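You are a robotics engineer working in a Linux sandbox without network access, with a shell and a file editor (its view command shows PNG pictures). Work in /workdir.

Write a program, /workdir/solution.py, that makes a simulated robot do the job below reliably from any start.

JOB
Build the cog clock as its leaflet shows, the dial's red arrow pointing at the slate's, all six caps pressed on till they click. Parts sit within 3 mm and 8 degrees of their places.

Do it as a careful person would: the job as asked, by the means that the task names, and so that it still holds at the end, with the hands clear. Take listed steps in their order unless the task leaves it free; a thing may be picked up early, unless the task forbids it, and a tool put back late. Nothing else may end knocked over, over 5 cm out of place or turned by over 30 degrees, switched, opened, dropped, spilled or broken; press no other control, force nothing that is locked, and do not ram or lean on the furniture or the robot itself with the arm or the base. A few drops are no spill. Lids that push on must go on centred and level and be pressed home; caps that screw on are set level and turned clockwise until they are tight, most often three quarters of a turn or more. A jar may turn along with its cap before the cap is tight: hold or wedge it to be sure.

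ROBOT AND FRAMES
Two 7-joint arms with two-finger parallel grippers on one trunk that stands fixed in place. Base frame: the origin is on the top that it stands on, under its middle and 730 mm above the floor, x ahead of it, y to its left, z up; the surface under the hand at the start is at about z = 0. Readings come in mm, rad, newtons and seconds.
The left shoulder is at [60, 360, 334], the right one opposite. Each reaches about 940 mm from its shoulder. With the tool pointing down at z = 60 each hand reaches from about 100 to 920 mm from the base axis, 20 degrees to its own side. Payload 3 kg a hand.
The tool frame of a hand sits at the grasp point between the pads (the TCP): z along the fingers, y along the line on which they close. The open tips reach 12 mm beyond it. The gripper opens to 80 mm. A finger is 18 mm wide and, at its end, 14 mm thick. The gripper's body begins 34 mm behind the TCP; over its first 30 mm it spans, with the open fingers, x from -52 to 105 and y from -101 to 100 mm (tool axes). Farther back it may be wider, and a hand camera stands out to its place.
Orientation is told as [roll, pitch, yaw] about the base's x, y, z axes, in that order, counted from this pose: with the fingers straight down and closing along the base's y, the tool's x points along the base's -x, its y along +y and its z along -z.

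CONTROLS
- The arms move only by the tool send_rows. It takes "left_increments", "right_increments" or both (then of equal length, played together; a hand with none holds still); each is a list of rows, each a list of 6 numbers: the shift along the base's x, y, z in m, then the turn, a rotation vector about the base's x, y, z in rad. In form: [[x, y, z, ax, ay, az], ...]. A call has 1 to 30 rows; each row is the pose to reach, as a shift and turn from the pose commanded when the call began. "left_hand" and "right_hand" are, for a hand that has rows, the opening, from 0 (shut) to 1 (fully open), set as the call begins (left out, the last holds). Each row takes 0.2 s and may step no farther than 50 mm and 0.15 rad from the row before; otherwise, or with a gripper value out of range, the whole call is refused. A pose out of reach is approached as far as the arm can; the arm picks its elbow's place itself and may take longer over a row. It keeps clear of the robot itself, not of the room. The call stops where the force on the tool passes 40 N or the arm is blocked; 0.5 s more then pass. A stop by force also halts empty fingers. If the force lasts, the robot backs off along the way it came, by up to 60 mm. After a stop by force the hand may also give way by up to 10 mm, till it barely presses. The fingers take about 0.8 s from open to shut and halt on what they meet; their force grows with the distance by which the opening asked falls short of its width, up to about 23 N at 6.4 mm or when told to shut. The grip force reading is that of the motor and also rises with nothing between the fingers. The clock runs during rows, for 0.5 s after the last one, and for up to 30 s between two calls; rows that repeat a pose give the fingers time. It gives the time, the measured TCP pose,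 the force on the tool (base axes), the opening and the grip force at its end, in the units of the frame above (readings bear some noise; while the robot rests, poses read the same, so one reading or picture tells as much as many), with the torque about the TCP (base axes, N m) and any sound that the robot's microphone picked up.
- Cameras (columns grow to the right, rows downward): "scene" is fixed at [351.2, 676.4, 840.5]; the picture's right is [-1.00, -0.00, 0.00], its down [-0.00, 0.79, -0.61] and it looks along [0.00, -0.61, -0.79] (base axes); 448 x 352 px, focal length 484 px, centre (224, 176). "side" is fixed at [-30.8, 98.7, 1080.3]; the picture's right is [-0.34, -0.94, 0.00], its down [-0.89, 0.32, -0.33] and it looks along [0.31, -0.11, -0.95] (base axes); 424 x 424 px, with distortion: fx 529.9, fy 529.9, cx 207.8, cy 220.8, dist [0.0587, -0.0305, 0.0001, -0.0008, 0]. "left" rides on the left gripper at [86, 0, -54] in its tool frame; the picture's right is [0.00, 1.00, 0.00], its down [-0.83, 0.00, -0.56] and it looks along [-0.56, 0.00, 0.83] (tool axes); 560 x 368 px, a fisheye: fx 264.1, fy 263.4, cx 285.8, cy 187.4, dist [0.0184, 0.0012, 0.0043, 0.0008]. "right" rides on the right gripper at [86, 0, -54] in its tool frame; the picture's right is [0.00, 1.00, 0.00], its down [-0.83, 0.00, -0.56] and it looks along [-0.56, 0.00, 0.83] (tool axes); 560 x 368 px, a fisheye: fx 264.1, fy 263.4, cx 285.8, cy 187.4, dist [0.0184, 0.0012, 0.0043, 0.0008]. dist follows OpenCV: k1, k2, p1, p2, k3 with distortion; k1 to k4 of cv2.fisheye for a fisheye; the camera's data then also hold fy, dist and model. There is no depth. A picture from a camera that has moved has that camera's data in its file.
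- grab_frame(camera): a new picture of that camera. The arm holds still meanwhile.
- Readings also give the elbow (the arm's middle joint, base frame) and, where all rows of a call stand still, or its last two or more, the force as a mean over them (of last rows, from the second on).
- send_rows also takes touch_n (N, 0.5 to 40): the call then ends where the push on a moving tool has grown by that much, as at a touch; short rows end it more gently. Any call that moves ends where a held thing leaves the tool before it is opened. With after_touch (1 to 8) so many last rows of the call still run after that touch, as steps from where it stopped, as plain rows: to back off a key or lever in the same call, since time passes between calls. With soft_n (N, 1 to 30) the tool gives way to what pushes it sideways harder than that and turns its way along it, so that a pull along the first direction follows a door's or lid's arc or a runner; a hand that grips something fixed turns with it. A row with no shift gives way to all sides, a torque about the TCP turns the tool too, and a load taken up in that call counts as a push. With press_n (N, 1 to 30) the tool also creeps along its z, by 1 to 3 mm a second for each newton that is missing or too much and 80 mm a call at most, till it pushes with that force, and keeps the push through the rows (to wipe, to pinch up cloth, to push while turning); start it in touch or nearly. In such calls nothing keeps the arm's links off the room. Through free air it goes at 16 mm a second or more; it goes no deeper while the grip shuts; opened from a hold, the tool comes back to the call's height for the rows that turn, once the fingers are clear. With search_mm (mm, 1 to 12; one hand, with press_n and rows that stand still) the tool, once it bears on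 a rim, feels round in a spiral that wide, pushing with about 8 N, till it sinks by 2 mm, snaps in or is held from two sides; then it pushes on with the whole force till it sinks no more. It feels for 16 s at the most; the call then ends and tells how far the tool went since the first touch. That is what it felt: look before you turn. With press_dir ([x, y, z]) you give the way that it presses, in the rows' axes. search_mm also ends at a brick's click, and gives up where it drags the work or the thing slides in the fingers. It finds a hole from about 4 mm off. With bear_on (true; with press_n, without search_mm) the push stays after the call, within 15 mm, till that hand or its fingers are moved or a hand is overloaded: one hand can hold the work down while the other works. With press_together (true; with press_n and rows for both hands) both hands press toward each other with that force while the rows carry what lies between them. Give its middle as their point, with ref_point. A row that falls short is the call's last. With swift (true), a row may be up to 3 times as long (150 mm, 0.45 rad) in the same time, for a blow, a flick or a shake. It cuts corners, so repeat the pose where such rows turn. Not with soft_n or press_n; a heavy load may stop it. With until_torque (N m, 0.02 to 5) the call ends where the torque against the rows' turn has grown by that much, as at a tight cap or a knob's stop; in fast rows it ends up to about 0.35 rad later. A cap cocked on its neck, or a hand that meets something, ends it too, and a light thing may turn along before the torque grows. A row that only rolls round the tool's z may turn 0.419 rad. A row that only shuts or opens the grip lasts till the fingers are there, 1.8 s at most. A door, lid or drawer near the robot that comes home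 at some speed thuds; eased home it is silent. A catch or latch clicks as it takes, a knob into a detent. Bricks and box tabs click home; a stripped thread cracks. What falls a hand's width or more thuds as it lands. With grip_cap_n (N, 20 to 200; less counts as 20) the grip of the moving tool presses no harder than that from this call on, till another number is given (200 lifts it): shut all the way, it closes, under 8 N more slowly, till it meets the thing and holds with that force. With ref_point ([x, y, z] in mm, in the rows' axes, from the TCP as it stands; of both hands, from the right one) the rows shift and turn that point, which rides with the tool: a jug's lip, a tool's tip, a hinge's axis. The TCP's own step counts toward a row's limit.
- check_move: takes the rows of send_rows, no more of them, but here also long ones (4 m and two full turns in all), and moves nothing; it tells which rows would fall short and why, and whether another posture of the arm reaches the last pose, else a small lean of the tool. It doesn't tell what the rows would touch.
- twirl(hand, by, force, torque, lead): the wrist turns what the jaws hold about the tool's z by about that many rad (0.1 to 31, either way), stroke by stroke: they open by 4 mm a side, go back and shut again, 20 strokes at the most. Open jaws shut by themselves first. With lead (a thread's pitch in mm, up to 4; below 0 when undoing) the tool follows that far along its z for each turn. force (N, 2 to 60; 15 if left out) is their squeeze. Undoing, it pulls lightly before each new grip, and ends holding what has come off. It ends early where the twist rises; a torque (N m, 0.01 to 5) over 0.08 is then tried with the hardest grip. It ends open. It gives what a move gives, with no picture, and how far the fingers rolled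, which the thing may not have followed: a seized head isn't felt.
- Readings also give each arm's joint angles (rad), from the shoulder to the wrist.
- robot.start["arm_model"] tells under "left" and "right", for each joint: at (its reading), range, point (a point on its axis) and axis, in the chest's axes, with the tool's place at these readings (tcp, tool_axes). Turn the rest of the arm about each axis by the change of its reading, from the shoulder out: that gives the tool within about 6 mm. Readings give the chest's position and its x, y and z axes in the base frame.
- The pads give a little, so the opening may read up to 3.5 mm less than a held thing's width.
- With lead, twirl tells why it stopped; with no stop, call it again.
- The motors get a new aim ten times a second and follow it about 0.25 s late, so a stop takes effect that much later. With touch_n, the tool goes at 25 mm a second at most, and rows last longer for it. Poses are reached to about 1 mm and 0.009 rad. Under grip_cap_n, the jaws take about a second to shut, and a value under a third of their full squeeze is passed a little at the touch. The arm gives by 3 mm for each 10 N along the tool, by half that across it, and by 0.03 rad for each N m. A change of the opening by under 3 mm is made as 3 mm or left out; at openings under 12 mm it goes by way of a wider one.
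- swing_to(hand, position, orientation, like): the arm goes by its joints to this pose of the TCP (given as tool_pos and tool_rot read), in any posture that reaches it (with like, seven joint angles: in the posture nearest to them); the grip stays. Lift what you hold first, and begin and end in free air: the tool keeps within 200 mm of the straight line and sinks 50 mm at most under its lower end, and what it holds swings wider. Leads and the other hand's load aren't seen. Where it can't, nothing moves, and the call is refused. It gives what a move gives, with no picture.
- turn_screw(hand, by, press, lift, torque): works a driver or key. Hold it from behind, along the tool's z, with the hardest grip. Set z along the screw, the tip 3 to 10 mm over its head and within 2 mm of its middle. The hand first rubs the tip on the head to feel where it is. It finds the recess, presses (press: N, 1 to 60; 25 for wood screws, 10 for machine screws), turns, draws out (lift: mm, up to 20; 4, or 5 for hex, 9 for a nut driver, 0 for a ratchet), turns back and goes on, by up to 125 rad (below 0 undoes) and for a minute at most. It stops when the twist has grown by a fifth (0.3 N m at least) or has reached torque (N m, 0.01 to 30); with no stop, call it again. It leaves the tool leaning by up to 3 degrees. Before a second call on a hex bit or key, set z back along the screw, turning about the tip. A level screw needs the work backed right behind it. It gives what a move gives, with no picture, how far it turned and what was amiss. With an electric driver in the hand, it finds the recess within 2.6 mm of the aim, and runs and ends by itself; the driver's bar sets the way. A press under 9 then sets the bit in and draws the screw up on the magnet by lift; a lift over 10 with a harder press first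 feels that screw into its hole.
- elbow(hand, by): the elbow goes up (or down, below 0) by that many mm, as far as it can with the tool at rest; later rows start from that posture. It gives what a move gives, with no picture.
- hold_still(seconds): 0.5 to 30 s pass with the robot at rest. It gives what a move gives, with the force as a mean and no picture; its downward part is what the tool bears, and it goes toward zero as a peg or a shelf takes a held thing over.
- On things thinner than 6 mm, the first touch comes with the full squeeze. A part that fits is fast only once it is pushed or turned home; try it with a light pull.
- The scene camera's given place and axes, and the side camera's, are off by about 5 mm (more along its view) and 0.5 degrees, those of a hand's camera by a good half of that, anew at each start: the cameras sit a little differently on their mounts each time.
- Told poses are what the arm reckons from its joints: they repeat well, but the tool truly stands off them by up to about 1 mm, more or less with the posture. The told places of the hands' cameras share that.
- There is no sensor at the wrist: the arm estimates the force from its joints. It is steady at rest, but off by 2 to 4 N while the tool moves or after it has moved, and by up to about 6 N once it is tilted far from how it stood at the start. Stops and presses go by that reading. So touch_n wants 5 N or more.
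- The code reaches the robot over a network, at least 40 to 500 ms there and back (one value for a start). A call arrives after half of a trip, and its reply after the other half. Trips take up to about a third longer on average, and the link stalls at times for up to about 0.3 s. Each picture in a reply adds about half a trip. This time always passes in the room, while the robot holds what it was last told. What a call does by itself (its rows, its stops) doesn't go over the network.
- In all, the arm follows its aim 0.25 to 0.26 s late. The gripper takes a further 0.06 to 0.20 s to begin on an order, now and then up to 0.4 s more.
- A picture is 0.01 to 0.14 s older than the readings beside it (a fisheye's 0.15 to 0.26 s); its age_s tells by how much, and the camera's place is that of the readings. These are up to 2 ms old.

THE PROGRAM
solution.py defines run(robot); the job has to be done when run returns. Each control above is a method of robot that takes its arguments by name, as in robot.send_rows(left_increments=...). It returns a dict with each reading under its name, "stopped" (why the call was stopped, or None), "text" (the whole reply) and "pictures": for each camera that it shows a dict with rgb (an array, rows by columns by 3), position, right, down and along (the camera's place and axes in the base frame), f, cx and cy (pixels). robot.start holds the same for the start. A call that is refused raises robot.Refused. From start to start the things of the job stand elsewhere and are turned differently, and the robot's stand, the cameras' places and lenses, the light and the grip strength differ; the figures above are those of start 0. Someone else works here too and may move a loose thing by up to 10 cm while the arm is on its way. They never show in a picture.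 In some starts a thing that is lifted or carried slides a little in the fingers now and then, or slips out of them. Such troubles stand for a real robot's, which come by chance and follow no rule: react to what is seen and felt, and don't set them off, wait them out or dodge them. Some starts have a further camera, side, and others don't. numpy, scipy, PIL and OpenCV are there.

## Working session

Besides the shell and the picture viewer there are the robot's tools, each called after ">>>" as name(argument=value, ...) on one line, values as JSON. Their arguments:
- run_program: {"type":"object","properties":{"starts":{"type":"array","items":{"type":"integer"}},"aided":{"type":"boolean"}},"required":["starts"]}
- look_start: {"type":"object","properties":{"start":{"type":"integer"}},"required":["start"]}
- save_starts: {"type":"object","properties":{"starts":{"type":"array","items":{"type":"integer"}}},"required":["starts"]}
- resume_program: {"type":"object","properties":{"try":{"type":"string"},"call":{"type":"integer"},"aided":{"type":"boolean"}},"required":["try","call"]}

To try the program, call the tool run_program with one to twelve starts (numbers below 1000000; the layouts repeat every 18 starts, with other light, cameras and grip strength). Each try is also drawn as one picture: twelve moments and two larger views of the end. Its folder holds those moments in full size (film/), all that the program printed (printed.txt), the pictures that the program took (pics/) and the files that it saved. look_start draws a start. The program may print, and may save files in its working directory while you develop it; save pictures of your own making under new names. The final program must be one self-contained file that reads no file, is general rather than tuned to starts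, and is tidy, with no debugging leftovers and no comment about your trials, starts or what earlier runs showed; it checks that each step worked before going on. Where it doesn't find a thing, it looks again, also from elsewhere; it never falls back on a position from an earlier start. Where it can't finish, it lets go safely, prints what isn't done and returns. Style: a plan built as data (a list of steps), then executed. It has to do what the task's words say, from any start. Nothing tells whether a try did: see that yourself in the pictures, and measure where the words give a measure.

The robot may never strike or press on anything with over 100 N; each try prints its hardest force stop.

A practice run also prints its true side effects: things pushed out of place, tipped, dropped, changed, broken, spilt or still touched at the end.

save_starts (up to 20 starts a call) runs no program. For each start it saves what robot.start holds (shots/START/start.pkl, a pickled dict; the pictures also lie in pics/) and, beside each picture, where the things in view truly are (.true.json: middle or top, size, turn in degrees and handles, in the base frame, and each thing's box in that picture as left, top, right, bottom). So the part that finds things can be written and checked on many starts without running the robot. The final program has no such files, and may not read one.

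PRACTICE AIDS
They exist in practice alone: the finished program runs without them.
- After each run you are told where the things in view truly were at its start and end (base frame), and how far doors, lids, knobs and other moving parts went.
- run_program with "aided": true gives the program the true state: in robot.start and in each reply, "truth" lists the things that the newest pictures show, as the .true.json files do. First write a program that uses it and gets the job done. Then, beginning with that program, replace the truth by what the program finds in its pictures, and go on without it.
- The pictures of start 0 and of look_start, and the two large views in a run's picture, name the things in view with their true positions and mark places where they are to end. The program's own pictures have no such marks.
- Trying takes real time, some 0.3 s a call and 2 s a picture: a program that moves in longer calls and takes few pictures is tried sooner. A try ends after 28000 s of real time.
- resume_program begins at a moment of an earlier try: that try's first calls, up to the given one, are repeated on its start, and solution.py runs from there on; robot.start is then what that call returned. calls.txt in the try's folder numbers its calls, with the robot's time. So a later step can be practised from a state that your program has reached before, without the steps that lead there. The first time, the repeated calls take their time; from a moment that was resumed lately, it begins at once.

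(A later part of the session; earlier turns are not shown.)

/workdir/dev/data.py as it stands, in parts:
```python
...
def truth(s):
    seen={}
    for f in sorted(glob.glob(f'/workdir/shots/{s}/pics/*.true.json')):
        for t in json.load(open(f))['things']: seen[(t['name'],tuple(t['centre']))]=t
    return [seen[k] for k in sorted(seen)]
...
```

```bash
cd /workdir && cat dev/src/40_linkage.py dev/src/50_scene.py
```

```text
# ---------------------------------------------------------------- the arms

SIDES = {"left": 1, "right": -1}


class Linkage:
    """The joints of one arm. Methods take a stack of postures, one row of seven angles each."""

    REST = np.array([0, 0.2, 0, 2.3, 0, 0.65, 0])
    RADII = np.array([75, 65, 60, 80, 62, 50])

    def __init__(self, model, chest):
        self.zero, self.limits = np.array(model["at"]), np.array(model["range"])
        self.points, self.axes = chest @ model["point"], unit(np.array(model["axis"])) @ chest.rot.T
        self.tool = chest @ Pose(model["tcp"], Rotation.from_matrix(np.array(model["tool_axes"]).T).as_matrix())

    def chain(self, postures):
        """The joints' points and axes, and the tool's position and rotation."""
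        rot, shift = np.tile(np.eye(3), (len(postures), 1, 1)), np.zeros((len(postures), 3))
        points, axes = [], []
        for point, axis, change in zip(self.points, self.axes, (postures - self.zero).T):
            points.append(rot @ point + shift)
            axes.append(rot @ axis)
            rot = rot @ Rotation.from_rotvec(np.outer(change, axis)).as_matrix()
            shift = points[-1] - rot @ point
        return np.stack(points, 1), np.stack(axes, 1), rot @ self.tool.pos + shift, rot @ self.tool.rot

    def poses(self, postures):
        return [Pose(*pair) for pair in zip(*self.chain(postures)[2:])]

    def solve(self, poses):
        """Elbow-up postures for the tool poses, and how far each stays from the joints' limits (below 0: out of reach)."""
        pos, rot = np.array([p.pos for p in poses]), np.array([p.rot for p in poses])
        wrist = pos - 207 * rot[:, :, 2] - self.points[0]
        postures = np.tile(self.REST, (len(poses), 1))
        postures[:, 0] = np.sign(self.axes[0, 2]) * np.arctan2(wrist[:, 1], wrist[:, 0])
        _, axes, _, now = self.chain(postures)
        twist = (Rotation.from_matrix(rot @ now.transpose(0, 2, 1)).as_rotvec() * axes[:, 6]).sum(1)
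        middle = self.limits[6].mean()
        postures[:, 6] = middle + wrap(twist - middle, 2 * np.pi)
        for round_ in range(25):
            points, axes, tip, now = self.chain(postures)
            error = np.c_[(pos - tip) / 300, Rotation.from_matrix(rot @ now.transpose(0, 2, 1)).as_rotvec()]
            slope = np.concatenate([np.cross(axes, tip[:, None] - points) / 300, axes], 2)
            inverse = slope @ np.linalg.inv(slope.transpose(0, 2, 1) @ slope + 2e-3 * np.eye(6))
            bias = -0.3 * postures * [0, 0, round_ < 18, 0, 0, 0, 0]
            step = bias + np.einsum("nij,nj->ni", inverse, error - np.einsum("nij,ni->nj", slope, bias))
            postures = np.clip(postures + np.clip(step, -0.4, 0.4), *self.limits.T)
        slack = np.minimum(postures - self.limits[:, 0], self.limits[:, 1] - postures).min(axis=1)
        return postures, np.where(np.linalg.norm(error, axis=1) < 0.005, slack, -1)

    def balls(self, postures):
        """The centres of balls of RADII that cover the arm from the elbow to the hand."""
        points, _, tip, rot = self.chain(postures)
        elbow, wrist, flange = points[:, 3], points[:, 5], points[:, 6]
        return np.stack([elbow, 0.65 * elbow + 0.35 * wrist, 0.3 * elbow + 0.7 * wrist, wrist, tip - 240 * rot[:, :, 2], tip - 150 * rot[:, :, 2]], 1)


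def in_steps(start, poses, shift, degrees):
    """The way from the start through the poses, in steps no longer than given."""
    steps = []
    for before, pose in zip([start, *poses], poses):
        count = int(max(np.divide(before.gap(pose), (shift, degrees))) + 0.999)
        steps += [before.toward(pose, (i + 1) / count) for i in range(count)]
    return steps


class Arm:
    """One arm with its hand and camera. The aim is the pose last commanded."""

    def __init__(self, robot, side):
        self.robot, self.side, start = robot, side, robot.start
        self.linkage = Linkage(start["arm_model"][side], Pose(start["chest position"], np.transpose(start["chest axes"])))
        self.note(start)
        self.aim, self.load = self.pose, None
        self.mount, self.board_tint = None, np.zeros(2, np.float32)

    def note(self, reply):
        lean = Rotation.from_euler("xyz", reply[self.side + "_tool_rot"]).as_matrix()
        self.pose = Pose(reply[self.side + "_tool_pos"], lean @ TOOL_DOWN)
        self.posture, self.opening = np.array(reply[self.side + "_joint angles"]), reply[self.side + "_gripper_width"]

    def rows(self, poses):
        rows, before = [], np.zeros(3)
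        for pose in poses:
            spin = rotvec(pose.rot @ self.aim.rot.T)
            before = min(spin, spin - 2 * np.pi * unit(spin), key=lambda choice: np.linalg.norm(choice - before))
            rows.append(np.r_[(pose.pos - self.aim.pos) / 1000, before].tolist())
        return {self.side + "_increments": rows}

    def reaches(self, poses):
        """The robot's own word on whether the arm can pass through the poses."""
        picks = np.unique(np.linspace(0, len(poses) - 1, 30).round().astype(int))
        try:
            return "fall short" not in self.robot.check_move(**self.rows([poses[i] for i in picks]))["text"]
        except self.robot.Refused:
            return False

    def send(self, poses, **options):
        reply = self.robot.send_rows(**self.rows(poses), **options)
        self.note(reply)
        strayed = reply["stopped"] or "press_n" in options or np.any(np.greater(self.pose.gap(poses[-1]), (2.5, 1.5)))
        self.aim = self.pose if strayed else poses[-1].toward(self.pose, 0.5)
        if self.load and self.opening < self.load.kind.hub:
            raise Slip(f"the {self.load.kind.name} slipped out of the fingers")
        return reply

    def move(self, poses, stride=40.0, **options):
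        """Moves through the poses. Tells whether the way was free."""
        steps = in_steps(self.aim, poses, stride, 7.5) + poses[-1:]
        for calls in np.array_split(steps, (len(steps) + 24) // 25):
            if self.send(list(calls), **options)["stopped"]:
                return False
        return self.pose.gap(poses[-1])[0] < 6

    def grip(self, opening):
        self.send([self.aim] * 3, **{self.side + "_hand": opening / 80})

    def look(self):
        picture = self.robot.grab_frame(camera=self.side)["pictures"][self.side]
        self.mount = self.mount or find_mount(picture, self.opening)
        view = View(picture, self.opening, self.mount)
        view.tint -= self.board_tint
        return view


# ---------------------------------------------------------------- finding things

LEAFLET_LEAN, LEAFLET_TOP = 63.0, 270.0
ROBOT_BLOCKERS = [(Solid.box(low, high), Pose()) for low, high in [
    ([-52, -52, 0], [52, 52, 60]), ([-130, -34, 60], [78, 34, 145]), ([-28, -28, 60], [28, 28, 600])]]
for _sign in (1, -1):
    ROBOT_BLOCKERS += [(Shape().prism(outline, 0, top).solids[0], Pose([60, 360 * _sign, 0])) for outline, top in [
        (circle(70, 12), 420), ([(-160, -62), (5, -94), (25, -60), (25, 60), (5, 94), (-160, 62)], 22),
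        ([(-150, -58), (0, -70), (0, 70), (-150, 58)], 120)]]


class Grid:
    """A level raster of cells about a pose."""

    def __init__(self, frame, low, high, cell):
        self.frame, self.cell = frame, cell
        self.xs, self.ys = (np.arange(a, b, cell) for a, b in zip(low, high))
        self.points = frame @ np.dstack([*np.meshgrid(self.xs, self.ys, indexing="ij"), np.zeros((len(self.xs), len(self.ys)))])

    def at_height(self, z):
        return self.points * [1, 1, 0] + np.multiply.outer(z, Z)

    def near(self, point, radius):
        return np.linalg.norm((self.points - point)[..., :2], axis=-1) < radius


def rectified(view, points):
    """The tint and light that a view shows at points, and a weight that grows with its sharpness there."""
    pixels, offset = view.project(points), view.pose.pos - points
    sharpness = np.maximum(2e4 * offset[..., 2] / np.linalg.norm(offset, axis=-1) ** 3, 0)
    seen = (sample(np.float32(view.unhidden()), pixels) > 0.99) & view.in_frame(pixels)
    return sample(np.float32(np.dstack([view.tint, view.light])), pixels), seen * sharpness ** 4


def blend(layers):
    """The weighted mean of layers of values; 0 where none has weight."""
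    return sum(np.atleast_3d(values) * weight[..., None] for values, weight in layers) / (sum(weight for _, weight in layers)[..., None] + 1e-20)


def standing_out(colours, usable, step):
    """How each cell differs from those around it. Edges that run along the raster, as the board's do, don't count."""
    known, contrasts = np.where(usable[..., None], colours, np.float32(np.nan)), []
    for axis in (0, 1):
        row = np.sort(np.stack([np.roll(known, k * step, axis) for k in range(-5, 6)], axis=-1))
        middle = np.maximum(np.isfinite(row).sum(axis=-1, keepdims=True) - 1, 0) // 2
        change = np.nan_to_num(known - np.take_along_axis(row, middle, -1)[..., 0])
        contrasts.append(np.dstack([change[..., :2] / 0.085, change[..., 2] / np.where(change[..., 2] > 0, 0.25, 0.7)]))
    first = np.linalg.norm(contrasts[0], axis=2) < np.linalg.norm(contrasts[1], axis=2)
    return np.clip(np.where(first[..., None], *contrasts), -3, 3)


def largest(mask):
    _, labels, stats, _ = cv2.connectedComponentsWithStats(np.uint8(mask))
    return labels == 1 + stats[1:, cv2.CC_STAT_AREA].argmax() if len(stats) > 1 else mask


def rectangle_distance(pose, half, points):
    """How far points lie outside a level rectangle; below 0 inside it."""
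    beyond = np.abs((pose.inv @ points)[..., :2]) - half
    return np.linalg.norm(np.maximum(beyond, 0), axis=-1) + np.minimum(beyond.max(axis=-1), 0)


@dataclass(eq=False)
class Spot:
    """Something that lies about and has not been seen from close by: the kinds that it may be, and the room it takes."""
    kinds: list
    middle: np.ndarray
    hull: np.ndarray
    weight: float


@dataclass(eq=False)
class Part:
    """A part whose kind and pose are known."""
    kind: Kind
    pose: Pose
    weight = 1.0

    @property
    def kinds(self):
        return [self.kind]

    @property
    def middle(self):
        return self.pose @ self.kind.middle

    @property
    def hull(self):
        return self.pose @ self.kind.hull


class Scene:
    """What is known of the board, the slate, the surroundings and the parts."""

    def __init__(self, views):
        self.loose, self.built, self.slate = [], [], None
        self.find_board(views)
        self.find_surroundings(views)

    def find_board(self, views):
        grid = Grid(Pose(), (-100, -800), (800, 800), 2.5)
        layers = [rectified(view, grid.at_height(BOARD_TOP)) for view in views]
        share = blend([(np.linalg.norm(colours[..., :2], axis=2) < 0.09, weight) for colours, weight in layers])
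        mask = largest(cv2.morphologyEx(np.uint8(share[..., 0] > 0.5), cv2.MORPH_OPEN, np.ones((7, 7))))
        if mask.sum() * grid.cell ** 2 < 5e4:
            raise Trouble("the board is not in sight")
        centre, size, degrees = cv2.minAreaRect(np.float32(grid.points[mask][:, :2]))
        self.board, self.board_half = Pose([*centre, BOARD_TOP], turn(Z, wrap(degrees, 90))), np.sort(size) / 2
        for axis, sign in [(0, -1), (0, 1), (1, -1), (1, 1)] * 2:
            self.fit_board_side(views, axis, sign)
        beside = (self.board_distance(grid.points) > 15) & (self.board_distance(grid.points) < 70)
        self.table_tint = np.median(blend(layers)[beside & (sum(weight for _, weight in layers) > 0)][:, :2], axis=0)

    def fit_board_side(self, views, axis, sign):
        out, side = sign * np.eye(3)[axis], Shape(6.0)
        middle, along = out * self.board_half[axis], np.eye(3)[1 - axis] * self.board_half[1 - axis]
        side.edge(middle - along, middle + along, Z, out, Shape.SMOOTH)
        ways = freedom([10 * self.board.rot @ out], [2 * Z][axis:])
        moved = self.board.inv @ Fit(side, self.board, views, ways, ROBOT_BLOCKERS).refine(6, 4, 3).pose
        outward = (moved @ middle - middle) @ out
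        self.board = self.board @ Pose(out * outward / 2, turn(Z, moved.yaw / 2))
        self.board_half[axis] += outward / 2

    def find_surroundings(self, views):
        """Measures how far the table reaches to each side, and where the leaflet stands behind the board."""
        grid = Grid(self.board, (-520, -760), (420, 760), 3.0)
        table = np.zeros(grid.points.shape[:2], bool)
        for view in views:
            green = (np.linalg.norm(view.tint - self.table_tint, axis=2) < 0.08) & view.unhidden()
            pixels = view.project(grid.at_height(0))
            table |= (sample(np.float32(green), pixels) > 0.9) & view.in_frame(pixels)
        table = cv2.morphologyEx(np.uint8(table), cv2.MORPH_OPEN, np.ones((3, 3))) > 0
        across = grid.ys[table[np.abs(grid.xs) < self.board_half[0]].mean(axis=0) > 0.3]
        along = grid.xs[table[:, np.abs(grid.ys) < self.board_half[1]].mean(axis=1) > 0.15]
        self.table_low, self.table_high = np.array([along.min(), across.min()]), np.array([along.max(), across.max()])
        behind = grid.xs - self.board_half[0]
        covered = largest((table[(behind > 75) & (behind < 120)].mean(axis=0) < 0.2)[None] & (np.abs(grid.ys) < self.board_half[1] + 60))[0]
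        feet = (table[:, covered] * np.where(behind < 75, grid.xs, 0)[:, None]).max(axis=0) + grid.cell
        slope, foot = siegelslopes(np.maximum(feet, self.board_half[0]), grid.ys[covered])
        self.leaflet = self.board @ Pose([foot, 0, -BOARD_TOP], turn(Z, -np.degrees(np.arctan(slope))))
        self.leaflet_span = grid.ys[covered].min(), grid.ys[covered].max()

    def board_distance(self, points):
        return rectangle_distance(self.board, self.board_half, points)

    def ground(self, points, margin=0.0):
        """The height of the table, board or slate under points."""
        height = np.where(self.board_distance(points) < margin, BOARD_TOP, 0.0)
        if self.slate is not None:
            height[rectangle_distance(self.slate, SLATE_HALF, points) < margin] = SLATE_TOP
        return height

    def blockers(self, but=None):
        """What may hide the edges of a part."""
        found = [(Solid.box([*-self.board_half + 1, -BOARD_TOP], [*self.board_half - 1, -1]), self.board), *ROBOT_BLOCKERS]
        if self.slate is not None:
            found.append((Solid.box([*-SLATE_HALF + 3, -12], [*SLATE_HALF - 3, -1]), self.slate))
        return found + [(solid, part.pose) for part in self.built if part is not but for solid in part.kind.shape.solids]

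    def find_slate(self, views):
        """Finds the slate anywhere on the board. Tells whether it was found."""
        grid = Grid(self.board, -self.board_half - 160, self.board_half + 160, 3.0)
        layers = [rectified(view, grid.at_height(SLATE_TOP)) for view in views]
        image = np.float32(blend([(np.where((c[..., 1] > 0.05) & (c[..., 0] < -0.1), 1, -1), weight) for c, weight in layers])[..., 0])
        patch, tries = Grid(Pose(), (-150, -150), (151, 151), grid.cell), []
        for degrees in range(0, 180, 3):
            distance = rectangle_distance(Pose(rot=turn(Z, degrees)), SLATE_HALF, patch.points)
            score = cv2.filter2D(image, -1, np.float32(-np.sign(distance) * (distance > -25) * (distance < 12)))
            tries.append((score.max(), degrees, grid.at_height(SLATE_TOP).reshape(-1, 3)[score.argmax()]))
        _, degrees, centre = max(tries, key=lambda t: t[0])
        fits = [Fit(SLATE, Pose(centre, self.board.rot @ turn(Z, degrees + half)), views, FLAT, play=1) for half in (0, 180)]
        best = best_fit(fits, [((8, 6, 4, 3, 3), 1)])
        if best.share > 0.35:
            self.slate = best.pose
        return best.share > 0.35

    def open_ground(self, points):
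        """Which points lie on the table or the board, clear of the slate, the leaflet and the robot."""
        local, paper = (self.board.inv @ points)[..., :2], self.leaflet.inv @ points
        clear = np.all((local > self.table_low + 8) & (local < self.table_high - 8), axis=-1)
        beside = np.maximum(self.leaflet_span[0] - paper[..., 1], paper[..., 1] - self.leaflet_span[1])
        clear &= (paper[..., 0] < -3) | (beside > 10 + paper[..., 0])
        clear &= rectangle_distance(self.slate, SLATE_HALF, points) > 3
        for solid, pose in ROBOT_BLOCKERS:
            clear &= solid.distance(pose.inv @ points) > 2
        return clear

    def spots(self, views, grid):
        """Places in the grid where something lies, each with the kinds of part that it may be."""
        points = grid.at_height(self.ground(grid.points) + 5)
        free, found = self.open_ground(points), []
        layers = [rectified(view, points) for view in views]
        tint = blend(layers)[..., :2]
        for kind in sorted(DISCS, key=lambda kind: -kind.reach):
            radius, size = kind.hull[:, 0].max(), int(55 / grid.cell)
            r = grid.cell * np.hypot(*np.ogrid[-size:size + 1, -size:size + 1])
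            ring, halo = np.abs(r - radius + 5) < 2, np.abs(r - radius - 5) < 2
            match = cv2.filter2D(np.float32(free * kind.colour.likeness(tint)), -1, np.float32(ring / ring.sum() - 0.8 * halo / halo.sum()))
            centre = points.reshape(-1, 3)[match.argmax()]
            if match.max() > 0.3:
                found.append(Spot([kind], centre, kind.hull + centre - 5 * Z, 1.0))
                free &= ~grid.near(centre, radius + 8)
        contrast = blend([(standing_out(colours, free & (weight > 0), round(8 / grid.cell)), weight) for colours, weight in layers])
        strength = np.linalg.norm(contrast, axis=2) * free
        count, labels = cv2.connectedComponents(np.uint8(strength > 0.8))
        for label in range(1, count):
            blob = labels == label
            if blob.sum() * grid.cell ** 2 > 40 and strength[blob].max() > 1.1:
                core = blob & (strength >= np.median(strength[blob]))
                bright = contrast[core][:, 2].mean() > -0.3
                likeness = [kind.colour.likeness(tint[core]).mean() * (kind.colour is not (BLACK if bright else PEARL)) for kind in SMALL]
                if max(likeness) > 0.15:
                    kinds, cells = [kind for kind, like in zip(SMALL, likeness) if like > 0.7 * max(likeness)], points[blob]
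                    hull = np.vstack([cells[::2] + Z * (z - 5) for z in np.arange(max(kind.height for kind in kinds), 0, -8)])
                    weight = max(likeness) * min(1, len(cells) * grid.cell ** 2 / 150)
                    found.append(Spot(kinds, points[core].mean(axis=0), hull, weight))
        return found
```

```bash
cd /workdir && cat dev/src/60_room.py dev/src/70_builder.py
```

```text
# ---------------------------------------------------------------- keeping clear


def hand_boxes(opening):
    return np.array(finger_boxes(opening) + BODY_BOXES)


def box_points(boxes, spacing):
    """Points along the edges of boxes."""
    points = []
    for low, high in boxes:
        lattice = np.array(list(product(*(np.linspace(a, b, int((b - a) / spacing) + 2) for a, b in zip(low, high)))))
        points.append(lattice[((lattice == low) | (lattice == high)).sum(axis=1) >= 2])
    return np.vstack(points)


@cache
def hand_points(opening):
    return box_points(hand_boxes(opening), 45)


def placed(poses, points):
    """The points as each of the poses carries them."""
    return np.einsum("nij,kj->nki", [pose.rot for pose in poses], points) + np.array([pose.pos for pose in poses])[:, None]


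def solids_gap(solids, points):
    return np.min([solid.distance(pose.inv @ points) for solid, pose in solids], axis=0)


def outline_points(pose, half):
    corners = np.c_[half * [[1, 1], [-1, 1], [-1, -1], [1, -1]], [0] * 4]
    return pose @ np.vstack([np.linspace(a, b, int(np.linalg.norm(b - a) / 6)) for a, b in zip(corners, np.roll(corners, 1, axis=0))])


class Room:
    """What a hand has to keep clear of: the ground, walls and leaflet, and things as points with margins."""

    def __init__(self, scene, aim=None):
        self.ground = scene.ground
        face = np.array([-np.sin(np.radians(LEAFLET_LEAN)), 0, np.cos(np.radians(LEAFLET_LEAN))])
        low, high = scene.leaflet_span
        leaflet = Solid([face, Z, -Y, Y], [6 * face, LEAFLET_TOP * Z, (low - 10) * Y, (high + 10) * Y])
        walls = [Solid([Y], [scene.table_low[1] * Y]), Solid([-X], [scene.table_high[0] * X])]
        self.solids = [(leaflet, scene.leaflet)] + [(wall, scene.board) for wall in walls]
        pins = np.vstack([np.linspace([x, y, 0], [x, y, height], height // 4) for x, y, height in PINS.values()])
        clouds = [(outline_points(scene.board, scene.board_half + 1), 0), (outline_points(scene.slate, SLATE_HALF + 1), 0),
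                  (scene.slate @ (pins - 2.5 * Z), 2.5), *((part.hull, 0) for part in scene.built),
                  *((thing.hull, 0 if thing is aim else 1.5) for thing in scene.loose)]
        self.points = np.vstack([points for points, _ in clouds])
        self.margins = np.concatenate([[margin] * len(points) for points, margin in clouds])

    def floor_gaps(self, poses, points):
        """For each pose: how far the points that it carries stay above the ground."""
        points = placed(poses, points)
        return (points[..., 2] - self.ground(points, 1.5)).min(axis=1)

    def wall_gaps(self, poses, balls):
        """For each pose: how far the hand and the balls of the arm stay from the walls and the leaflet."""
        hand = solids_gap(self.solids, placed(poses, hand_points(80))).min(axis=1)
        return np.minimum(hand, (solids_gap(self.solids, balls) - Linkage.RADII).min(axis=1))

    def thing_gap(self, pose, boxes, frame=Pose(), limit=25.0):
        """How far boxes, given in a frame on the tool, stay from the things."""
        points = (pose @ frame).inv @ self.points
        near = np.all((points > boxes[:, 0].min(axis=0) - limit) & (points < boxes[:, 1].max(axis=0) + limit), axis=1)
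        beyond = np.maximum(boxes[:, 0] - points[near, None], points[near, None] - boxes[:, 1])
        gaps = np.linalg.norm(np.maximum(beyond, 0), axis=-1) + np.minimum(beyond.max(axis=-1), 0)
        return (gaps - self.margins[near, None]).min(initial=limit)

    def gap(self, poses, opening, load=None):
        """How far the hand, and the load in it, stay from the ground and the things in all of these poses."""
        gaps = [self.floor_gaps(poses, hand_points(opening)).min()] + [self.thing_gap(pose, hand_boxes(opening)) for pose in poses]
        if load:
            box = np.array([[load.kind.hull.min(axis=0), load.kind.hull.max(axis=0)]])
            gaps += [self.floor_gaps(poses, load.hull[::5]).min()] + [self.thing_gap(pose, box, load.pose) for pose in poses]
        return min(gaps)

    def passable(self, arm, way):
        return (self.gap([way[0], *in_steps(way[0], way, 12, 6)], round(arm.opening), arm.load) > 8
                and self.wall_gaps(way, arm.linkage.balls(arm.linkage.solve(way)[0])).min() > 4)


def robot_gaps(poses):
    """For each pose: how far the hand stays from the robot's post and the feet of its arms."""
    return solids_gap(ROBOT_BLOCKERS, placed(poses, hand_points(24))).min(axis=1)


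def strain(arm, room, poses):
    """For each pose: a cost that grows as the arm nears its limits, the robot or the walls; infinite past them."""
    postures, slack = arm.linkage.solve(poses)
    balls = arm.linkage.balls(postures)
    hand, walls = robot_gaps(poses), room.wall_gaps(poses, balls)
    links = (solids_gap(ROBOT_BLOCKERS, balls[:, 2:]) - Linkage.RADII[2:]).min(axis=1)
    cost = 80 * np.maximum(0.28 - slack, 0) + 1.5 * np.maximum(45 - hand, 0) + 0.5 * np.maximum(40 - links, 0) + np.maximum(30 - walls, 0)
    return np.where((slack > 0.01) & (hand > 15) & (links > -15) & (walls > 8), cost, np.inf)


def crossings(arm, goal):
    """Ways to the goal as the joints would swing: directly, with both ends drawn away from the robot, and by the middle."""
    leave, enter = (pose.shifted(X * max(0, 300 - pose.pos[0])) for pose in (arm.aim, goal))
    end, first, last, middle = arm.linkage.solve([goal, leave, enter, Pose([400, 100 * SIDES[arm.side], 220], TOOL_DOWN)])[0]
    first[6] = arm.posture[6] + wrap(first[6] - arm.posture[6], 2 * np.pi)
    middle[6] = (first[6] + last[6]) / 2
    for start, via, finish in (arm.aim, [arm.posture, end], goal), (leave, [first, last], enter), (leave, [first, middle, last], enter):
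        postures = np.vstack([np.linspace(a, b, int(np.abs(b - a).max() / 0.1) + 2) for a, b in zip(via, via[1:])])
        yield [arm.aim, *in_steps(arm.aim, [start, *arm.linkage.poses(postures)[1:-1], finish, goal], 50, 10)]


def routes(arm, room, goal):
    """Free ways to the goal, each as low as it can be: up to some height, across, and down."""
    for across in crossings(arm, goal):
        line = np.linspace(arm.aim.pos[2], goal.pos[2], len(across))
        for floor in [0] + [height for height in (50, 70, 90, 110, 130, 160, 200, 260) if height > line.min()]:
            way = [Pose([*pose.pos[:2], z], pose.rot) for pose, z in zip(across, np.maximum(line, floor))]
            body = robot_gaps(way)
            if body.min() < min(30, body[0], body[-1]) - 2:
                continue
            if room is None or room.passable(arm, way):
                yield way
                break


# ---------------------------------------------------------------- the work

# Where each camera goes to survey the table: its position, and the tool's yaw and pitch.
SURVEY = {"left": [((420, 280, 330), 0, 34), ((420, 20, 300), 0, 34), ((330, 60, 260), -46, 26), ((190, 150, 330), -90, 34)],
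          "right": [((420, -330, 330), 0, 34), ((420, -90, 300), 0, 34), ((330, -100, 260), 46, 26), ((190, -190, 330), 90, 34),
                    ((220, 100, 300), 90, 26)]}


def looking(point, rot, at):
    """The tool pose that has the point at the given place in the tool's frame."""
    return Pose(point - rot @ at, rot)


class Robot:
    """Both arms, with the scene that they work in."""

    def __init__(self, robot):
        self.arms = [Arm(robot, side) for side in SIDES]
        self.scene = self.busy = None

    def room(self, aim=None):
        return Room(self.scene, aim) if self.scene else None

    def travel(self, arm, goal, then=()):
        """Takes the hand to the goal if there is a way there, and on through the later poses. Tells whether there was."""
        if self.busy and self.busy is not arm:
            self.park()
        for way in routes(arm, self.room(), goal):
            if arm.reaches([*way, goal, *then]):
                self.busy = arm
                if not all(arm.move(leg) for leg in (way[:1], way, [goal]) if len(leg) > 1 or arm.aim.gap(leg[0])[0] > 2):
                    raise Trouble(f"the {arm.side} arm was stopped on its way")
                return True
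        return False

    def park(self):
        arm = self.busy
        if not self.travel(arm, Pose([340, 390 * SIDES[arm.side], 430], TOOL_DOWN)):
            raise Trouble(f"the {arm.side} arm finds no way back")
        self.busy = None

    def draw_back(self):
        """Brings the open hands up and away from wherever they stood."""
        for arm in self.arms:
            self.busy = arm
            arm.move([Pose([min(arm.pose.pos[0], 450), arm.pose.pos[1], max(arm.pose.pos[2], 330)], arm.pose.rot)], **{arm.side + "_hand": 1})
            self.park()

    def go_to_best(self, options, arms, aim=None):
        """Goes to the first pose of the cheapest option (cost, poses, check) that an arm can follow and whose check holds."""
        room, ends = self.room(aim), [poses[-1] for _, poses, _ in options]
        ranked = []
        for arm in arms if options else ():
            detour = [0.03 * arm.aim.gap(end)[1] if arm is self.busy else 8 for end in ends]
            astray = [0.03 * max(0, 100 - SIDES[arm.side] * end.pos[1]) for end in ends]
            costs = strain(arm, room, ends) + detour + astray + [cost for cost, _, _ in options]
            ranked += [(cost, i, arm) for i, cost in enumerate(costs) if np.isfinite(cost)]
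        refusals = 0
        for _, i, arm in sorted(ranked, key=lambda entry: entry[:2]):
            _, poses, check = options[i]
            if refusals < 40 and check(arm):
                if self.travel(arm, poses[0], poses[1:]):
                    return arm, i
                refusals += 1
        return None, None

    def survey(self):
        """Pictures of the whole table."""
        views = []
        for arm in self.arms:
            own = []
            for position, yaw, pitch in SURVEY[arm.side]:
                if self.travel(arm, looking(np.array(position), tool_rot(yaw, pitch), CAMERA_MOUNT.pos)):
                    own.append(arm.look())
            if own and not self.scene:
                arm.board_tint = commonest_tint(np.vstack([view.board_tint() for view in own]))
                for view in own:
                    view.tint -= arm.board_tint
            views += own
        return views

    def close_look(self, point, earlier=()):
        """A picture of the point from close by, and from another side than the earlier ones."""
        room, blockers, options = self.room(), self.scene.blockers(), []
        for yaw, pitch, (cost, at) in product(range(0, 360, 20), (0, 25, 48), [(0, (10, 0, 62)), (8, (60, 0, 80)), (20, (40, 0, 135))]):
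            pose = looking(point, tool_rot(yaw, pitch), at)
            eye = pose @ CAMERA_MOUNT.pos
            alike = sum(max(0, 50 - angle(eye - point, view.pose.pos - point)) for view in earlier)
            hidden = sum(solid.hides(frame.inv @ (point + np.c_[circle(9, 6), [-3] * 6]), frame.inv @ eye).mean() for solid, frame in blockers[:10])
            options.append((cost + 0.15 * pitch + alike + 40 * hidden, [pose], lambda arm, pose=pose: room.gap([pose], 80) > 10))
        arm, _ = self.go_to_best(options, self.arms)
        if not arm:
            raise Trouble("no hand can look there")
        if arm.opening < 60:
            arm.grip(80)
        return arm.look()
```

```bash
cd /workdir && cat dev/build.py dev/gather.py dev/data.py dev/draw.py dev/t_show.py
```

```text
import glob,sys
def build(extra=None,out='/workdir/solution.py',upto=99):
    src=''.join(open(f).read() for f in sorted(glob.glob('/workdir/dev/src/*.py')) if int(f.split('/')[-1][:2])<=upto)
    if extra: src+='\n\n'+open(extra).read()
    open(out,'w').write(src.rstrip()+'\n')
if __name__=='__main__':
    build(out='/workdir/dev/lib.py')
    if len(sys.argv)>1: build(None if sys.argv[1]=='final' else sys.argv[1])
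class Spy:
    def __init__(s,robot): s.r=robot; s.start=robot.start; s.Refused=robot.Refused; s.truth={}; s.pics=[]; s.n=0; s.f=open('log.txt','w')
    def log(s,*a): print(*a,file=s.f,flush=True)
    def __getattr__(s,name):
        def call(**k):
            o=getattr(s.r,name)(**k); s.n+=1
            if name=='grab_frame': s.pics.append((s.n,o.get('truth')))
            if o.get('stopped') or (name=='check_move' and 'fall short' in o['text']): s.log(s.n,name,o.get('stopped') or o['text'][:170])
            return o
        return call
def run(robot):
    import pickle,time
    robot=Spy(robot); r=Robot(robot); r.draw_back(); V=r.survey()
    sc=Scene(V); sc.find_slate(V); r.scene=sc
    sc.loose=sc.spots(V,Grid(sc.board,sc.table_low,sc.table_high,2.0))
    out=[]; fails=0
    for spot in sorted(sc.loose,key=lambda s:-s.middle[1]):
        if spot.weight<0.3: continue
        vs=[]; rec=[]; t0=time.process_time()
        try:
            for i in range(2):
                vs.append(r.close_look(spot.middle,vs)); rec.append((robot.pics[-1],r.busy.side,r.busy.opening))
        except Trouble as e: robot.log('TROUBLE',e); fails+=1
        robot.log([k.name for k in spot.kinds],spot.middle.round(),[(x[1],round(v.tool.tilt),round(np.linalg.norm(v.pose.pos-spot.middle))) for x,v in zip(rec,vs)],round(time.process_time()-t0,1))
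        out.append(([k.name for k in spot.kinds],spot.middle,spot.weight,rec))
    P=lambda p:(p.pos,p.rot)
    pickle.dump(dict(spots=out,arms={a.side:(a.mount.pos,a.board_tint) for a in r.arms},scene={k:(P(v) if isinstance(v,Pose) else v) for k,v in vars(sc).items() if k not in('loose','built')}),open('looks.pkl','wb'))
    print('spots',len(out),'fails',fails)
import glob,json,numpy as np,cv2
def survey_dir(s): return glob.glob(f'/workdir/runs/0[01][890]_start{s}')[0]
def pic(path):
    p=json.load(open(path+'.json')); p['rgb']=cv2.imread(path+'.png')[...,::-1].copy(); return p
def survey(s):
    return [(f.split('_')[-1][:-4],f[:-4]) for f in sorted(glob.glob(survey_dir(s)+'/pics/*.png')) if '/000_' not in f]
def truth(s):
    seen={}
    for f in sorted(glob.glob(f'/workdir/shots/{s}/pics/*.true.json')):
        for t in json.load(open(f))['things']: seen[(t['name'],tuple(t['centre']))]=t
    return [seen[k] for k in sorted(seen)]
import pickle,os
def mounts(s):
    import lib
    f=f'/tmp/mount{s}.pkl'
    if not os.path.exists(f):
        pickle.dump({h:lib.find_mount(pic([p for a,p in survey(s) if a==h][0]),80).pos for h in('left','right')},open(f,'wb'))
    return {h:lib.Pose(p,lib.CAMERA_MOUNT.rot) for h,p in pickle.load(open(f,'rb')).items()}
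def views(s):
    import lib
    m=mounts(s); out=[]
    for h,f in survey(s):
        p=pic(f); v=lib.View(p,80,m[h]); v.rgb=p['rgb']; v.side=h; out.append(v)
    return out
def balanced(s):
    import lib
    V=views(s)
    for h in('left','right'):
        t=lib.commonest_tint(np.vstack([v.board_tint() for v in V if v.side==h]))
        for v in V:
            if v.side==h: v.tint=v.tint-t
    return V
def looks(d):
    """yields scene, [(kinds,middle,weight,views,truth)]"""
    import lib
    D=pickle.load(open(d+'/looks.pkl','rb')); sc=lib.Scene.__new__(lib.Scene); sc.loose=[]; sc.built=[]
    for k,v in D['scene'].items(): setattr(sc,k,lib.Pose(*v) if k in('board','slate','leaflet') else v)
    files=sorted(f[:-4] for f in glob.glob(d+'/pics/*.png') if '/000_' not in f)
    n=sum(len(s[3]) for s in D['spots']); files=files[len(files)-n:]; out=[]
    for kinds,mid,w,rec in D['spots']:
        vs=[]; T=[]
        for (num,truth),side,opening in rec:
            f=files.pop(0); assert side in f
            p=pic(f); v=lib.View(p,opening,lib.Pose(D['arms'][side][0]+[-0.1,0,-0.6],lib.CAMERA_MOUNT.rot)); v.tint-=D['arms'][side][1]; v.rgb=p['rgb']; vs.append(v); T=truth
        if len(vs)==2:
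            t=min(T,key=lambda t: np.linalg.norm(mid[:2]-t['centre'][:2]))
            out.append(([lib.KINDS[k] for k in kinds],mid,w,vs,t if np.linalg.norm(mid[:2]-t['centre'][:2])<22 else None))
    return sc,out
def look_dirs(): return sorted(glob.glob('/workdir/runs/01[45]_*'),key=lambda d:int(d.split('start')[1]))
def true_pose(t,kind):
    import lib
    return lib.Pose(t['centre'],lib.turn(lib.Z,t['yaw'])@lib.turn(lib.X,t['tilt']))@lib.Pose(-kind.middle)
import numpy as np, cv2
import lib
def overlay(view,rgb,items,centre,half,zoom=None,blockers=(),size=280,text=None,gamma=0.7):
    """items: [(shape,pose,colour)], crop about world point centre with half-width in mm"""
    c=view.project(centre); h=max(12,half*view.focal[0]/np.linalg.norm(centre-view.pose.pos)); z=size/(2*h)
    M=np.array([[-z,0,size/2+c[0]*z],[0,-z,size/2+c[1]*z]])
    im=cv2.warpAffine((255*(rgb/255.)**gamma).astype(np.uint8),M,(size,size),flags=cv2.INTER_CUBIC)
    for shape,pose,col in items:
        t=lib.Trace(shape,pose,view,blockers,1)
        if t.count:
            for p in view.project(t.points)@M[:,:2].T+M[:,2]: cv2.circle(im,(int(p[0]*16),int(p[1]*16)),14,col,-1,cv2.LINE_AA,4)
    if text:
        for i,l in enumerate(text.split('\n')): cv2.putText(im,l,(2,12+13*i),0,0.42,(255,255,0),1,cv2.LINE_AA)
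    return im
def grid(ims,path,cols=6):
    ims=list(ims)
    while len(ims)%cols: ims.append(np.zeros_like(ims[0]))
    cv2.imwrite(path,np.vstack([np.hstack(ims[i:i+cols]) for i in range(0,len(ims),cols)])[...,::-1])
import sys; sys.path.insert(0,'/workdir/dev')
from lib import *; import lib,data,draw
ims=[]
for d in data.look_dirs()[2:4]:
    sc,L=data.looks(d)
    for kinds,mid,w,vs,t in L:
        if t is None or t['tilt']>0: continue
        k=[k for k in KINDS.values() if k.name in t['name']][0]
        if k.name in('dial','big steel wheel','small brass wheel','teal wheel'):
            v=vs[d.endswith('4')]
            f=Fit(k.shape,data.true_pose(t,k),[v],FLAT,sc.blockers(),k.colour).refine(6,4,3,2,2).judge()
            ims+=[draw.overlay(v,v.rgb,[(k.shape,f.pose,(255,0,0))],np.array(t['centre']),k.reach+4,size=400,text=f"{k.name} {f.share:.2f}")]
draw.grid(ims[:8],'/workdir/view/a.png',4)
```

```bash
cd /workdir && cat dev/truth_tab.py; python - <<'E'
import json,glob
print(open('shots/0/pics/000_side.true.json').read()[:2500])
E
ls shots runs/015_start0 runs/016_start10; cat solution.py | tail -40
```

```text
import json,glob,sys
for s in range(18):
    seen={}
    for f in sorted(glob.glob(f'shots/{s}/pics/*.true.json')):
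        for t in json.load(open(f))['things']:
            seen[(t['name'],tuple(t['centre']))]=t
    print('START',s,len(seen))
    for k in sorted(seen):
        t=seen[k]
        print('  %-18s'%t['name'],[int(v) for v in t['centre']],[int(v) for v in t['size']],'yaw',t['yaw'],'tilt',t['tilt'],t['foot_top_z'],{a:b for a,b in t.items() if a not in('name','centre','size','yaw','tilt','foot_top_z','box')} or '')
{"time_s": 0.0, "things": [{"name": "slate plaque", "centre": [361.0, 34.0, 52.0], "size": [236.0, 170.0, 80.0], "yaw": -4.0, "tilt": 0, "foot_top_z": [12.0, 92.0], "box": [122, 154, 224, 273]}, {"name": "big brass wheel", "centre": [384.0, 304.0, 18.0], "size": [75.0, 75.0, 12.0], "yaw": 28.0, "tilt": 0, "foot_top_z": [12.0, 24.0], "box": [29, 227, 65, 262]}, {"name": "copper wheel", "centre": [486.0, 318.0, 18.0], "size": [55.0, 55.0, 12.0], "yaw": 174.0, "tilt": 0, "foot_top_z": [12.0, 24.0], "box": [25, 191, 42, 213]}, {"name": "short spacer", "centre": [205.0, 263.0, 17.0], "size": [16.0, 16.0, 10.0], "yaw": -36.0, "tilt": 0, "foot_top_z": [12.0, 22.0], "box": [84, 313, 93, 322]}, {"name": "big steel wheel", "centre": [543.0, -335.0, 13.0], "size": [69.0, 69.0, 12.0], "yaw": -148.0, "tilt": 12, "foot_top_z": [-3.0, 29.0], "box": [283, 83, 313, 106]}, {"name": "teal wheel", "centre": [423.0, -290.0, 18.0], "size": [53.0, 53.0, 12.0], "yaw": 10.0, "tilt": 0, "foot_top_z": [12.0, 24.0], "box": [287, 132, 312, 154]}, {"name": "short spacer", "centre": [212.0, 296.0, 17.0], "size": [16.0, 16.0, 10.0], "yaw": 179.0, "tilt": 0, "foot_top_z": [12.0, 22.0], "box": [67, 316, 76, 324]}, {"name": "small brass wheel", "centre": [505.0, 210.0, 18.0], "size": [45.0, 45.0, 12.0], "yaw": -4.0, "tilt": 0, "foot_top_z": [12.0, 24.0], "box": [65, 170, 86, 190]}, {"name": "middle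 spacer", "centre": [271.0, 327.0, 22.0], "size": [16.0, 16.0, 20.0], "yaw": -117.0, "tilt": 0, "foot_top_z": [12.0, 32.0], "box": [43, 293, 54, 302]}, {"name": "tall spacer", "centre": [155.0, 176.0, 15.0], "size": [16.0, 16.0, 30.0], "yaw": -78.0, "tilt": 0, "foot_top_z": [0.0, 30.0], "box": [133, 321, 143, 331]}, {"name": "clock dial", "centre": [335.0, -292.0, 18.0], "size": [88.0, 88.0, 12.0], "yaw": -90.0, "tilt": 0, "foot_top_z": [12.0, 24.0], "box": [297, 158, 337, 195]}, {"name": "hour hand", "centre": [284.0, -117.0, 17.0], "size": [15.0, 37.0, 9.0], "yaw": -49.0, "tilt": 0, "foot_top_z": [12.0, 21.0], "box": [243, 218, 259, 227]}, {"name": "minute hand", "centre": [185.0, -56.0, 5.0], "size": [15.0, 48.0, 9.0], "yaw": 90.0, "tilt": 90, "foot_top_z": [-6.0, 16.0], "box": [229, 269, 252, 277]}, {"name": "pearl cap", "centre": [195.0, 126.0, 18.0], "size": [16.0, 16.0, 12.0], "yaw": -55.0, "tilt": 0, "foot_top_z": [12.0, 24.0], "box": [151, 295, 160, 303]}, {"name": "pearl cap", "centre": [197.0, -199.0, 18.0], "size": [16.0, 16.0, 12.0], "yaw": -54.0, "tilt": 0, "foot_top_z": [12.0, 24.0]
runs/015_start0:
calls.txt
film
film.png
log.txt
looks.pkl
pics
printed.txt
solution.py

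runs/016_start10:
calls.txt
film
film.png
pics
printed.txt
solution.py

shots:
0
1
10
11
12
13
14
15
16
17
2
3
4
5
6
7
8
9
def run(robot):
    s=robot.start
    for k in s:
        if k.startswith('right_'): print(k,s[k])
    robot.grab_frame(camera='scene')
```

View /workdir/start0/pics/000_side.png

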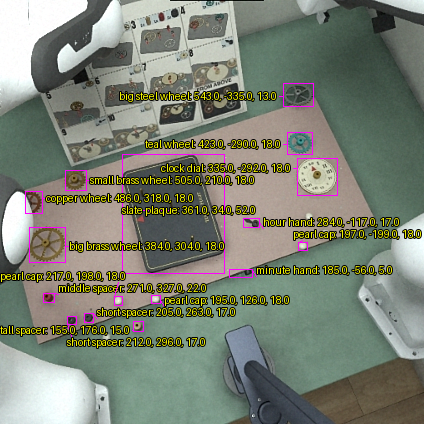

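```bash
cd /workdir && python - <<'E'
import sys; sys.path.insert(0,'dev')
import data
for s in range(18):
    T=data.truth(s)
    sl=[t for t in T if 'slate' in t['name']][0]
    print(s,len(T),'slate',[int(v) for v in sl['centre'][:2]],sl['yaw'],'|','; '.join(f"{t['name']} {[int(v) for v in t['centre']]} y{int(t['yaw'])} t{t['tilt']}" for t in T if t['tilt']>0))
E
cat dev/t_shape.py | head -60; cat runs/015_start10/log.txt | head -40
```

```text
0 16 slate [361, 34] -4.0 | big steel wheel [543, -335, 13] y-148 t12; minute hand [185, -56, 5] y90 t90
1 16 slate [365, 0] -90.0 | 
2 16 slate [391, -102] 8.0 | big steel wheel [533, -403, 15] y64 t15; middle spacer [179, 218, 12] y153 t27
3 16 slate [365, 0] -90.0 | 
4 16 slate [424, -15] -100.0 | 
5 16 slate [344, -32] 19.0 | big steel wheel [510, -338, 17] y80 t19
6 16 slate [412, -117] 1.0 | big brass wheel [532, 219, 15] y61 t14; big steel wheel [522, -458, 18] y-172 t21
7 16 slate [357, -22] -91.0 | pearl cap [160, 255, 6] y13 t180; tall spacer [324, 373, 8] y-12 t90
8 16 slate [371, 19] -88.0 | 
9 16 slate [315, 0] -90.0 | hour hand [112, 46, 5] y-128 t180
10 16 slate [397, -93] 12.0 | big steel wheel [523, -344, 17] y-45 t20; short spacer [182, 313, 8] y94 t90
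11 16 slate [365, 0] -90.0 | 
12 16 slate [365, -100] -90.0 | big brass wheel [530, 214, 16] y-177 t15; big steel wheel [551, -424, 12] y-35 t11
13 16 slate [371, -111] -159.0 | pearl cap [156, -177, 6] y-134 t180; tall spacer [257, 304, 8] y-4 t90
14 16 slate [365, -50] -90.0 | hour hand [187, -69, 16] y-89 t43; short spacer [177, 210, 8] y-88 t90; tall spacer [164, 300, 8] y88 t90
15 16 slate [375, 34] -172.0 | short spacer [282, 384, 8] y-179 t90
16 16 slate [365, 0] -90.0 | big brass wheel [525, 315, 17] y86 t17; pearl cap [173, -138, 6] y169 t180
17 16 slate [315, -50] -90.0 | 
import sys,os; os.environ['OMP_NUM_THREADS']=os.environ['OPENBLAS_NUM_THREADS']='1'; sys.path.insert(0,'/workdir/dev')
from lib import *; import lib,data,draw
cv2.setNumThreads(1)
S={}
for d in data.look_dirs():
    sc,L=data.looks(d)
    for kinds,mid,w,vs,t in L:
        if t is None or t['tilt']>0: continue
        k=[k for k in KINDS.values() if k.name in t['name']][0]
        if k.name in('cap','hour hand','minute hand','dial','short spacer','middle spacer') and len(S.setdefault(k.name,[]))<10:
            for v in vs: del v.rgb
            S[k.name].append((data.true_pose(t,k),vs,sc.blockers()[:1]))
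def score(name,shape):
    k=KINDS[name]
    return np.mean([Fit(shape,P,vs,FLAT,b,k.colour,0.8).refine(5,3,2,2).judge(0.5).share for P,vs,b in S[name]])
def capshape(R,h0,top,r1):
    t=np.radians([22,45,67,90]); lay=[(1,0),(1,h0)]+[((r1+(R-r1)*np.cos(a))/R,h0+(top-h0)*np.sin(a)) for a in t]
    return Shape().stack(circle(R),lay)
def hand(R,H,length,w,knee,root,th,bore):
    blade=np.array([(-root,5),(root,5),(w/2,knee),(0,length),(-w/2,knee)])
    return Shape().prism(circle(R),0,H).paint(circle(bore,12),H).prism(blade,0,th)
def dialshape(R,ring,aw,a0,a1,disc,hr):
    s=hub(hr,12).prism(circle(R,48),0,disc).paint(circle(ring,48),disc,style=Shape.DARK_LINE); return s.paint([(-aw,a0),(aw,a0),(0,a1)],disc)
def sp(R,H,bore): return Shape().prism(circle(R),0,H).paint(circle(bore,12),H)
def tune(job):
    name,f,x,steps=job; f=globals()[f]; x=list(x); best=score(name,f(*x)); b0=best
    for scale in (1,0.5):
        for i,s in enumerate(steps):
            for sign in (1,-1):
                moved=False
                while s:
                    y=list(x); y[i]+=sign*s*scale
                    if y[i]<=0: break
                    v=score(name,f(*y))
                    if v>best+0.001: best,x,moved=v,y,True
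                    else: break
                if moved: break
    return name,round(b0,3),round(best,3),np.round(x,2).tolist()
from multiprocessing import Pool
for r in Pool(2).imap(tune,[('cap','capshape',(8,5,12,0.5),(0.25,1,0.6,1)),('hour hand','hand',(7.5,9,29.5,8,19,2.4,2,2.8),(.25,.5,.8,.6,1,.3,.5,.25)),('minute hand','hand',(7.5,9,40.5,6,26,1.8,2,2.8),(.25,.5,.8,.6,1.5,.3,.5,.25)),('dial','dialshape',(44,39.7,5.8,13.2,24.5,3,8),(.3,.3,.4,.5,.6,.5,.4)),('short spacer','sp',(8,10,2.8),(.25,.5,.25)),('middle spacer','sp',(8,20,2.8),(.25,.5,.25))]): print(r,flush=True)
['middle spacer'] [289. 407.   5.] [('left', 132, 134), ('right', 180, 137)] 0.7
['short spacer', 'hour hand', 'minute hand'] [182. 313.   5.] [('right', 155, 136), ('left', 132, 189)] 0.6
['tall spacer'] [298. 303.  17.] [('left', 132, 134), ('right', 180, 138)] 0.6
['short spacer', 'hour hand', 'minute hand'] [257. 289.  17.] [('right', 180, 139), ('right', 180, 138)] 0.5
78 send_rows stopped in row 11 (right hand): the arm was blocked (forearm on something outside); the commanded pose is now the measured one
TROUBLE the right arm was stopped on its way
['cap'] [195. 275.  17.] [] 0.2
['small brass wheel'] [351. 267.  17.] [('right', 180, 137), ('right', 180, 139)] 0.5
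['cap'] [260. 234.  17.] [('right', 180, 138), ('right', 180, 137)] 0.5
96 send_rows stopped in row 10 (right hand): the arm was blocked (forearm on something outside); the commanded pose is now the measured one
TROUBLE the right arm was stopped on its way
['copper wheel'] [497. 187.  17.] [] 0.2
['cap'] [125. 138.   5.] [('right', 155, 138), ('right', 132, 194)] 0.5
['short spacer', 'hour hand', 'minute hand'] [234.  94.  17.] [('right', 180, 138), ('right', 180, 139)] 0.5
['big brass wheel'] [344.  87.  17.] [('right', 180, 138), ('left', 180, 134)] 0.5
['short spacer', 'hour hand', 'minute hand'] [150. -44.   5.] [('left', 132, 136), ('left', 132, 135)] 0.5
['cap'] [ 530. -126.    5.] [('right', 155, 138), ('right', 180, 138)] 0.6
['cap'] [ 206. -186.   17.] [('right', 132, 138), ('left', 180, 134)] 0.6
['cap'] [ 226. -223.   17.] [('left', 180, 134), ('left', 180, 134)] 0.6
['cap'] [ 165. -238.    5.] [('left', 155, 134), ('right', 132, 194)] 0.8
['dial'] [ 309. -275.   17.] [('right', 155, 138), ('left', 180, 135)] 0.7
['teal wheel'] [ 425. -323.   17.] [('right', 180, 137), ('right', 180, 138)] 0.7
['big steel wheel'] [ 525. -342.    5.] [('right', 180, 139), ('right', 180, 137)] 0.6
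```

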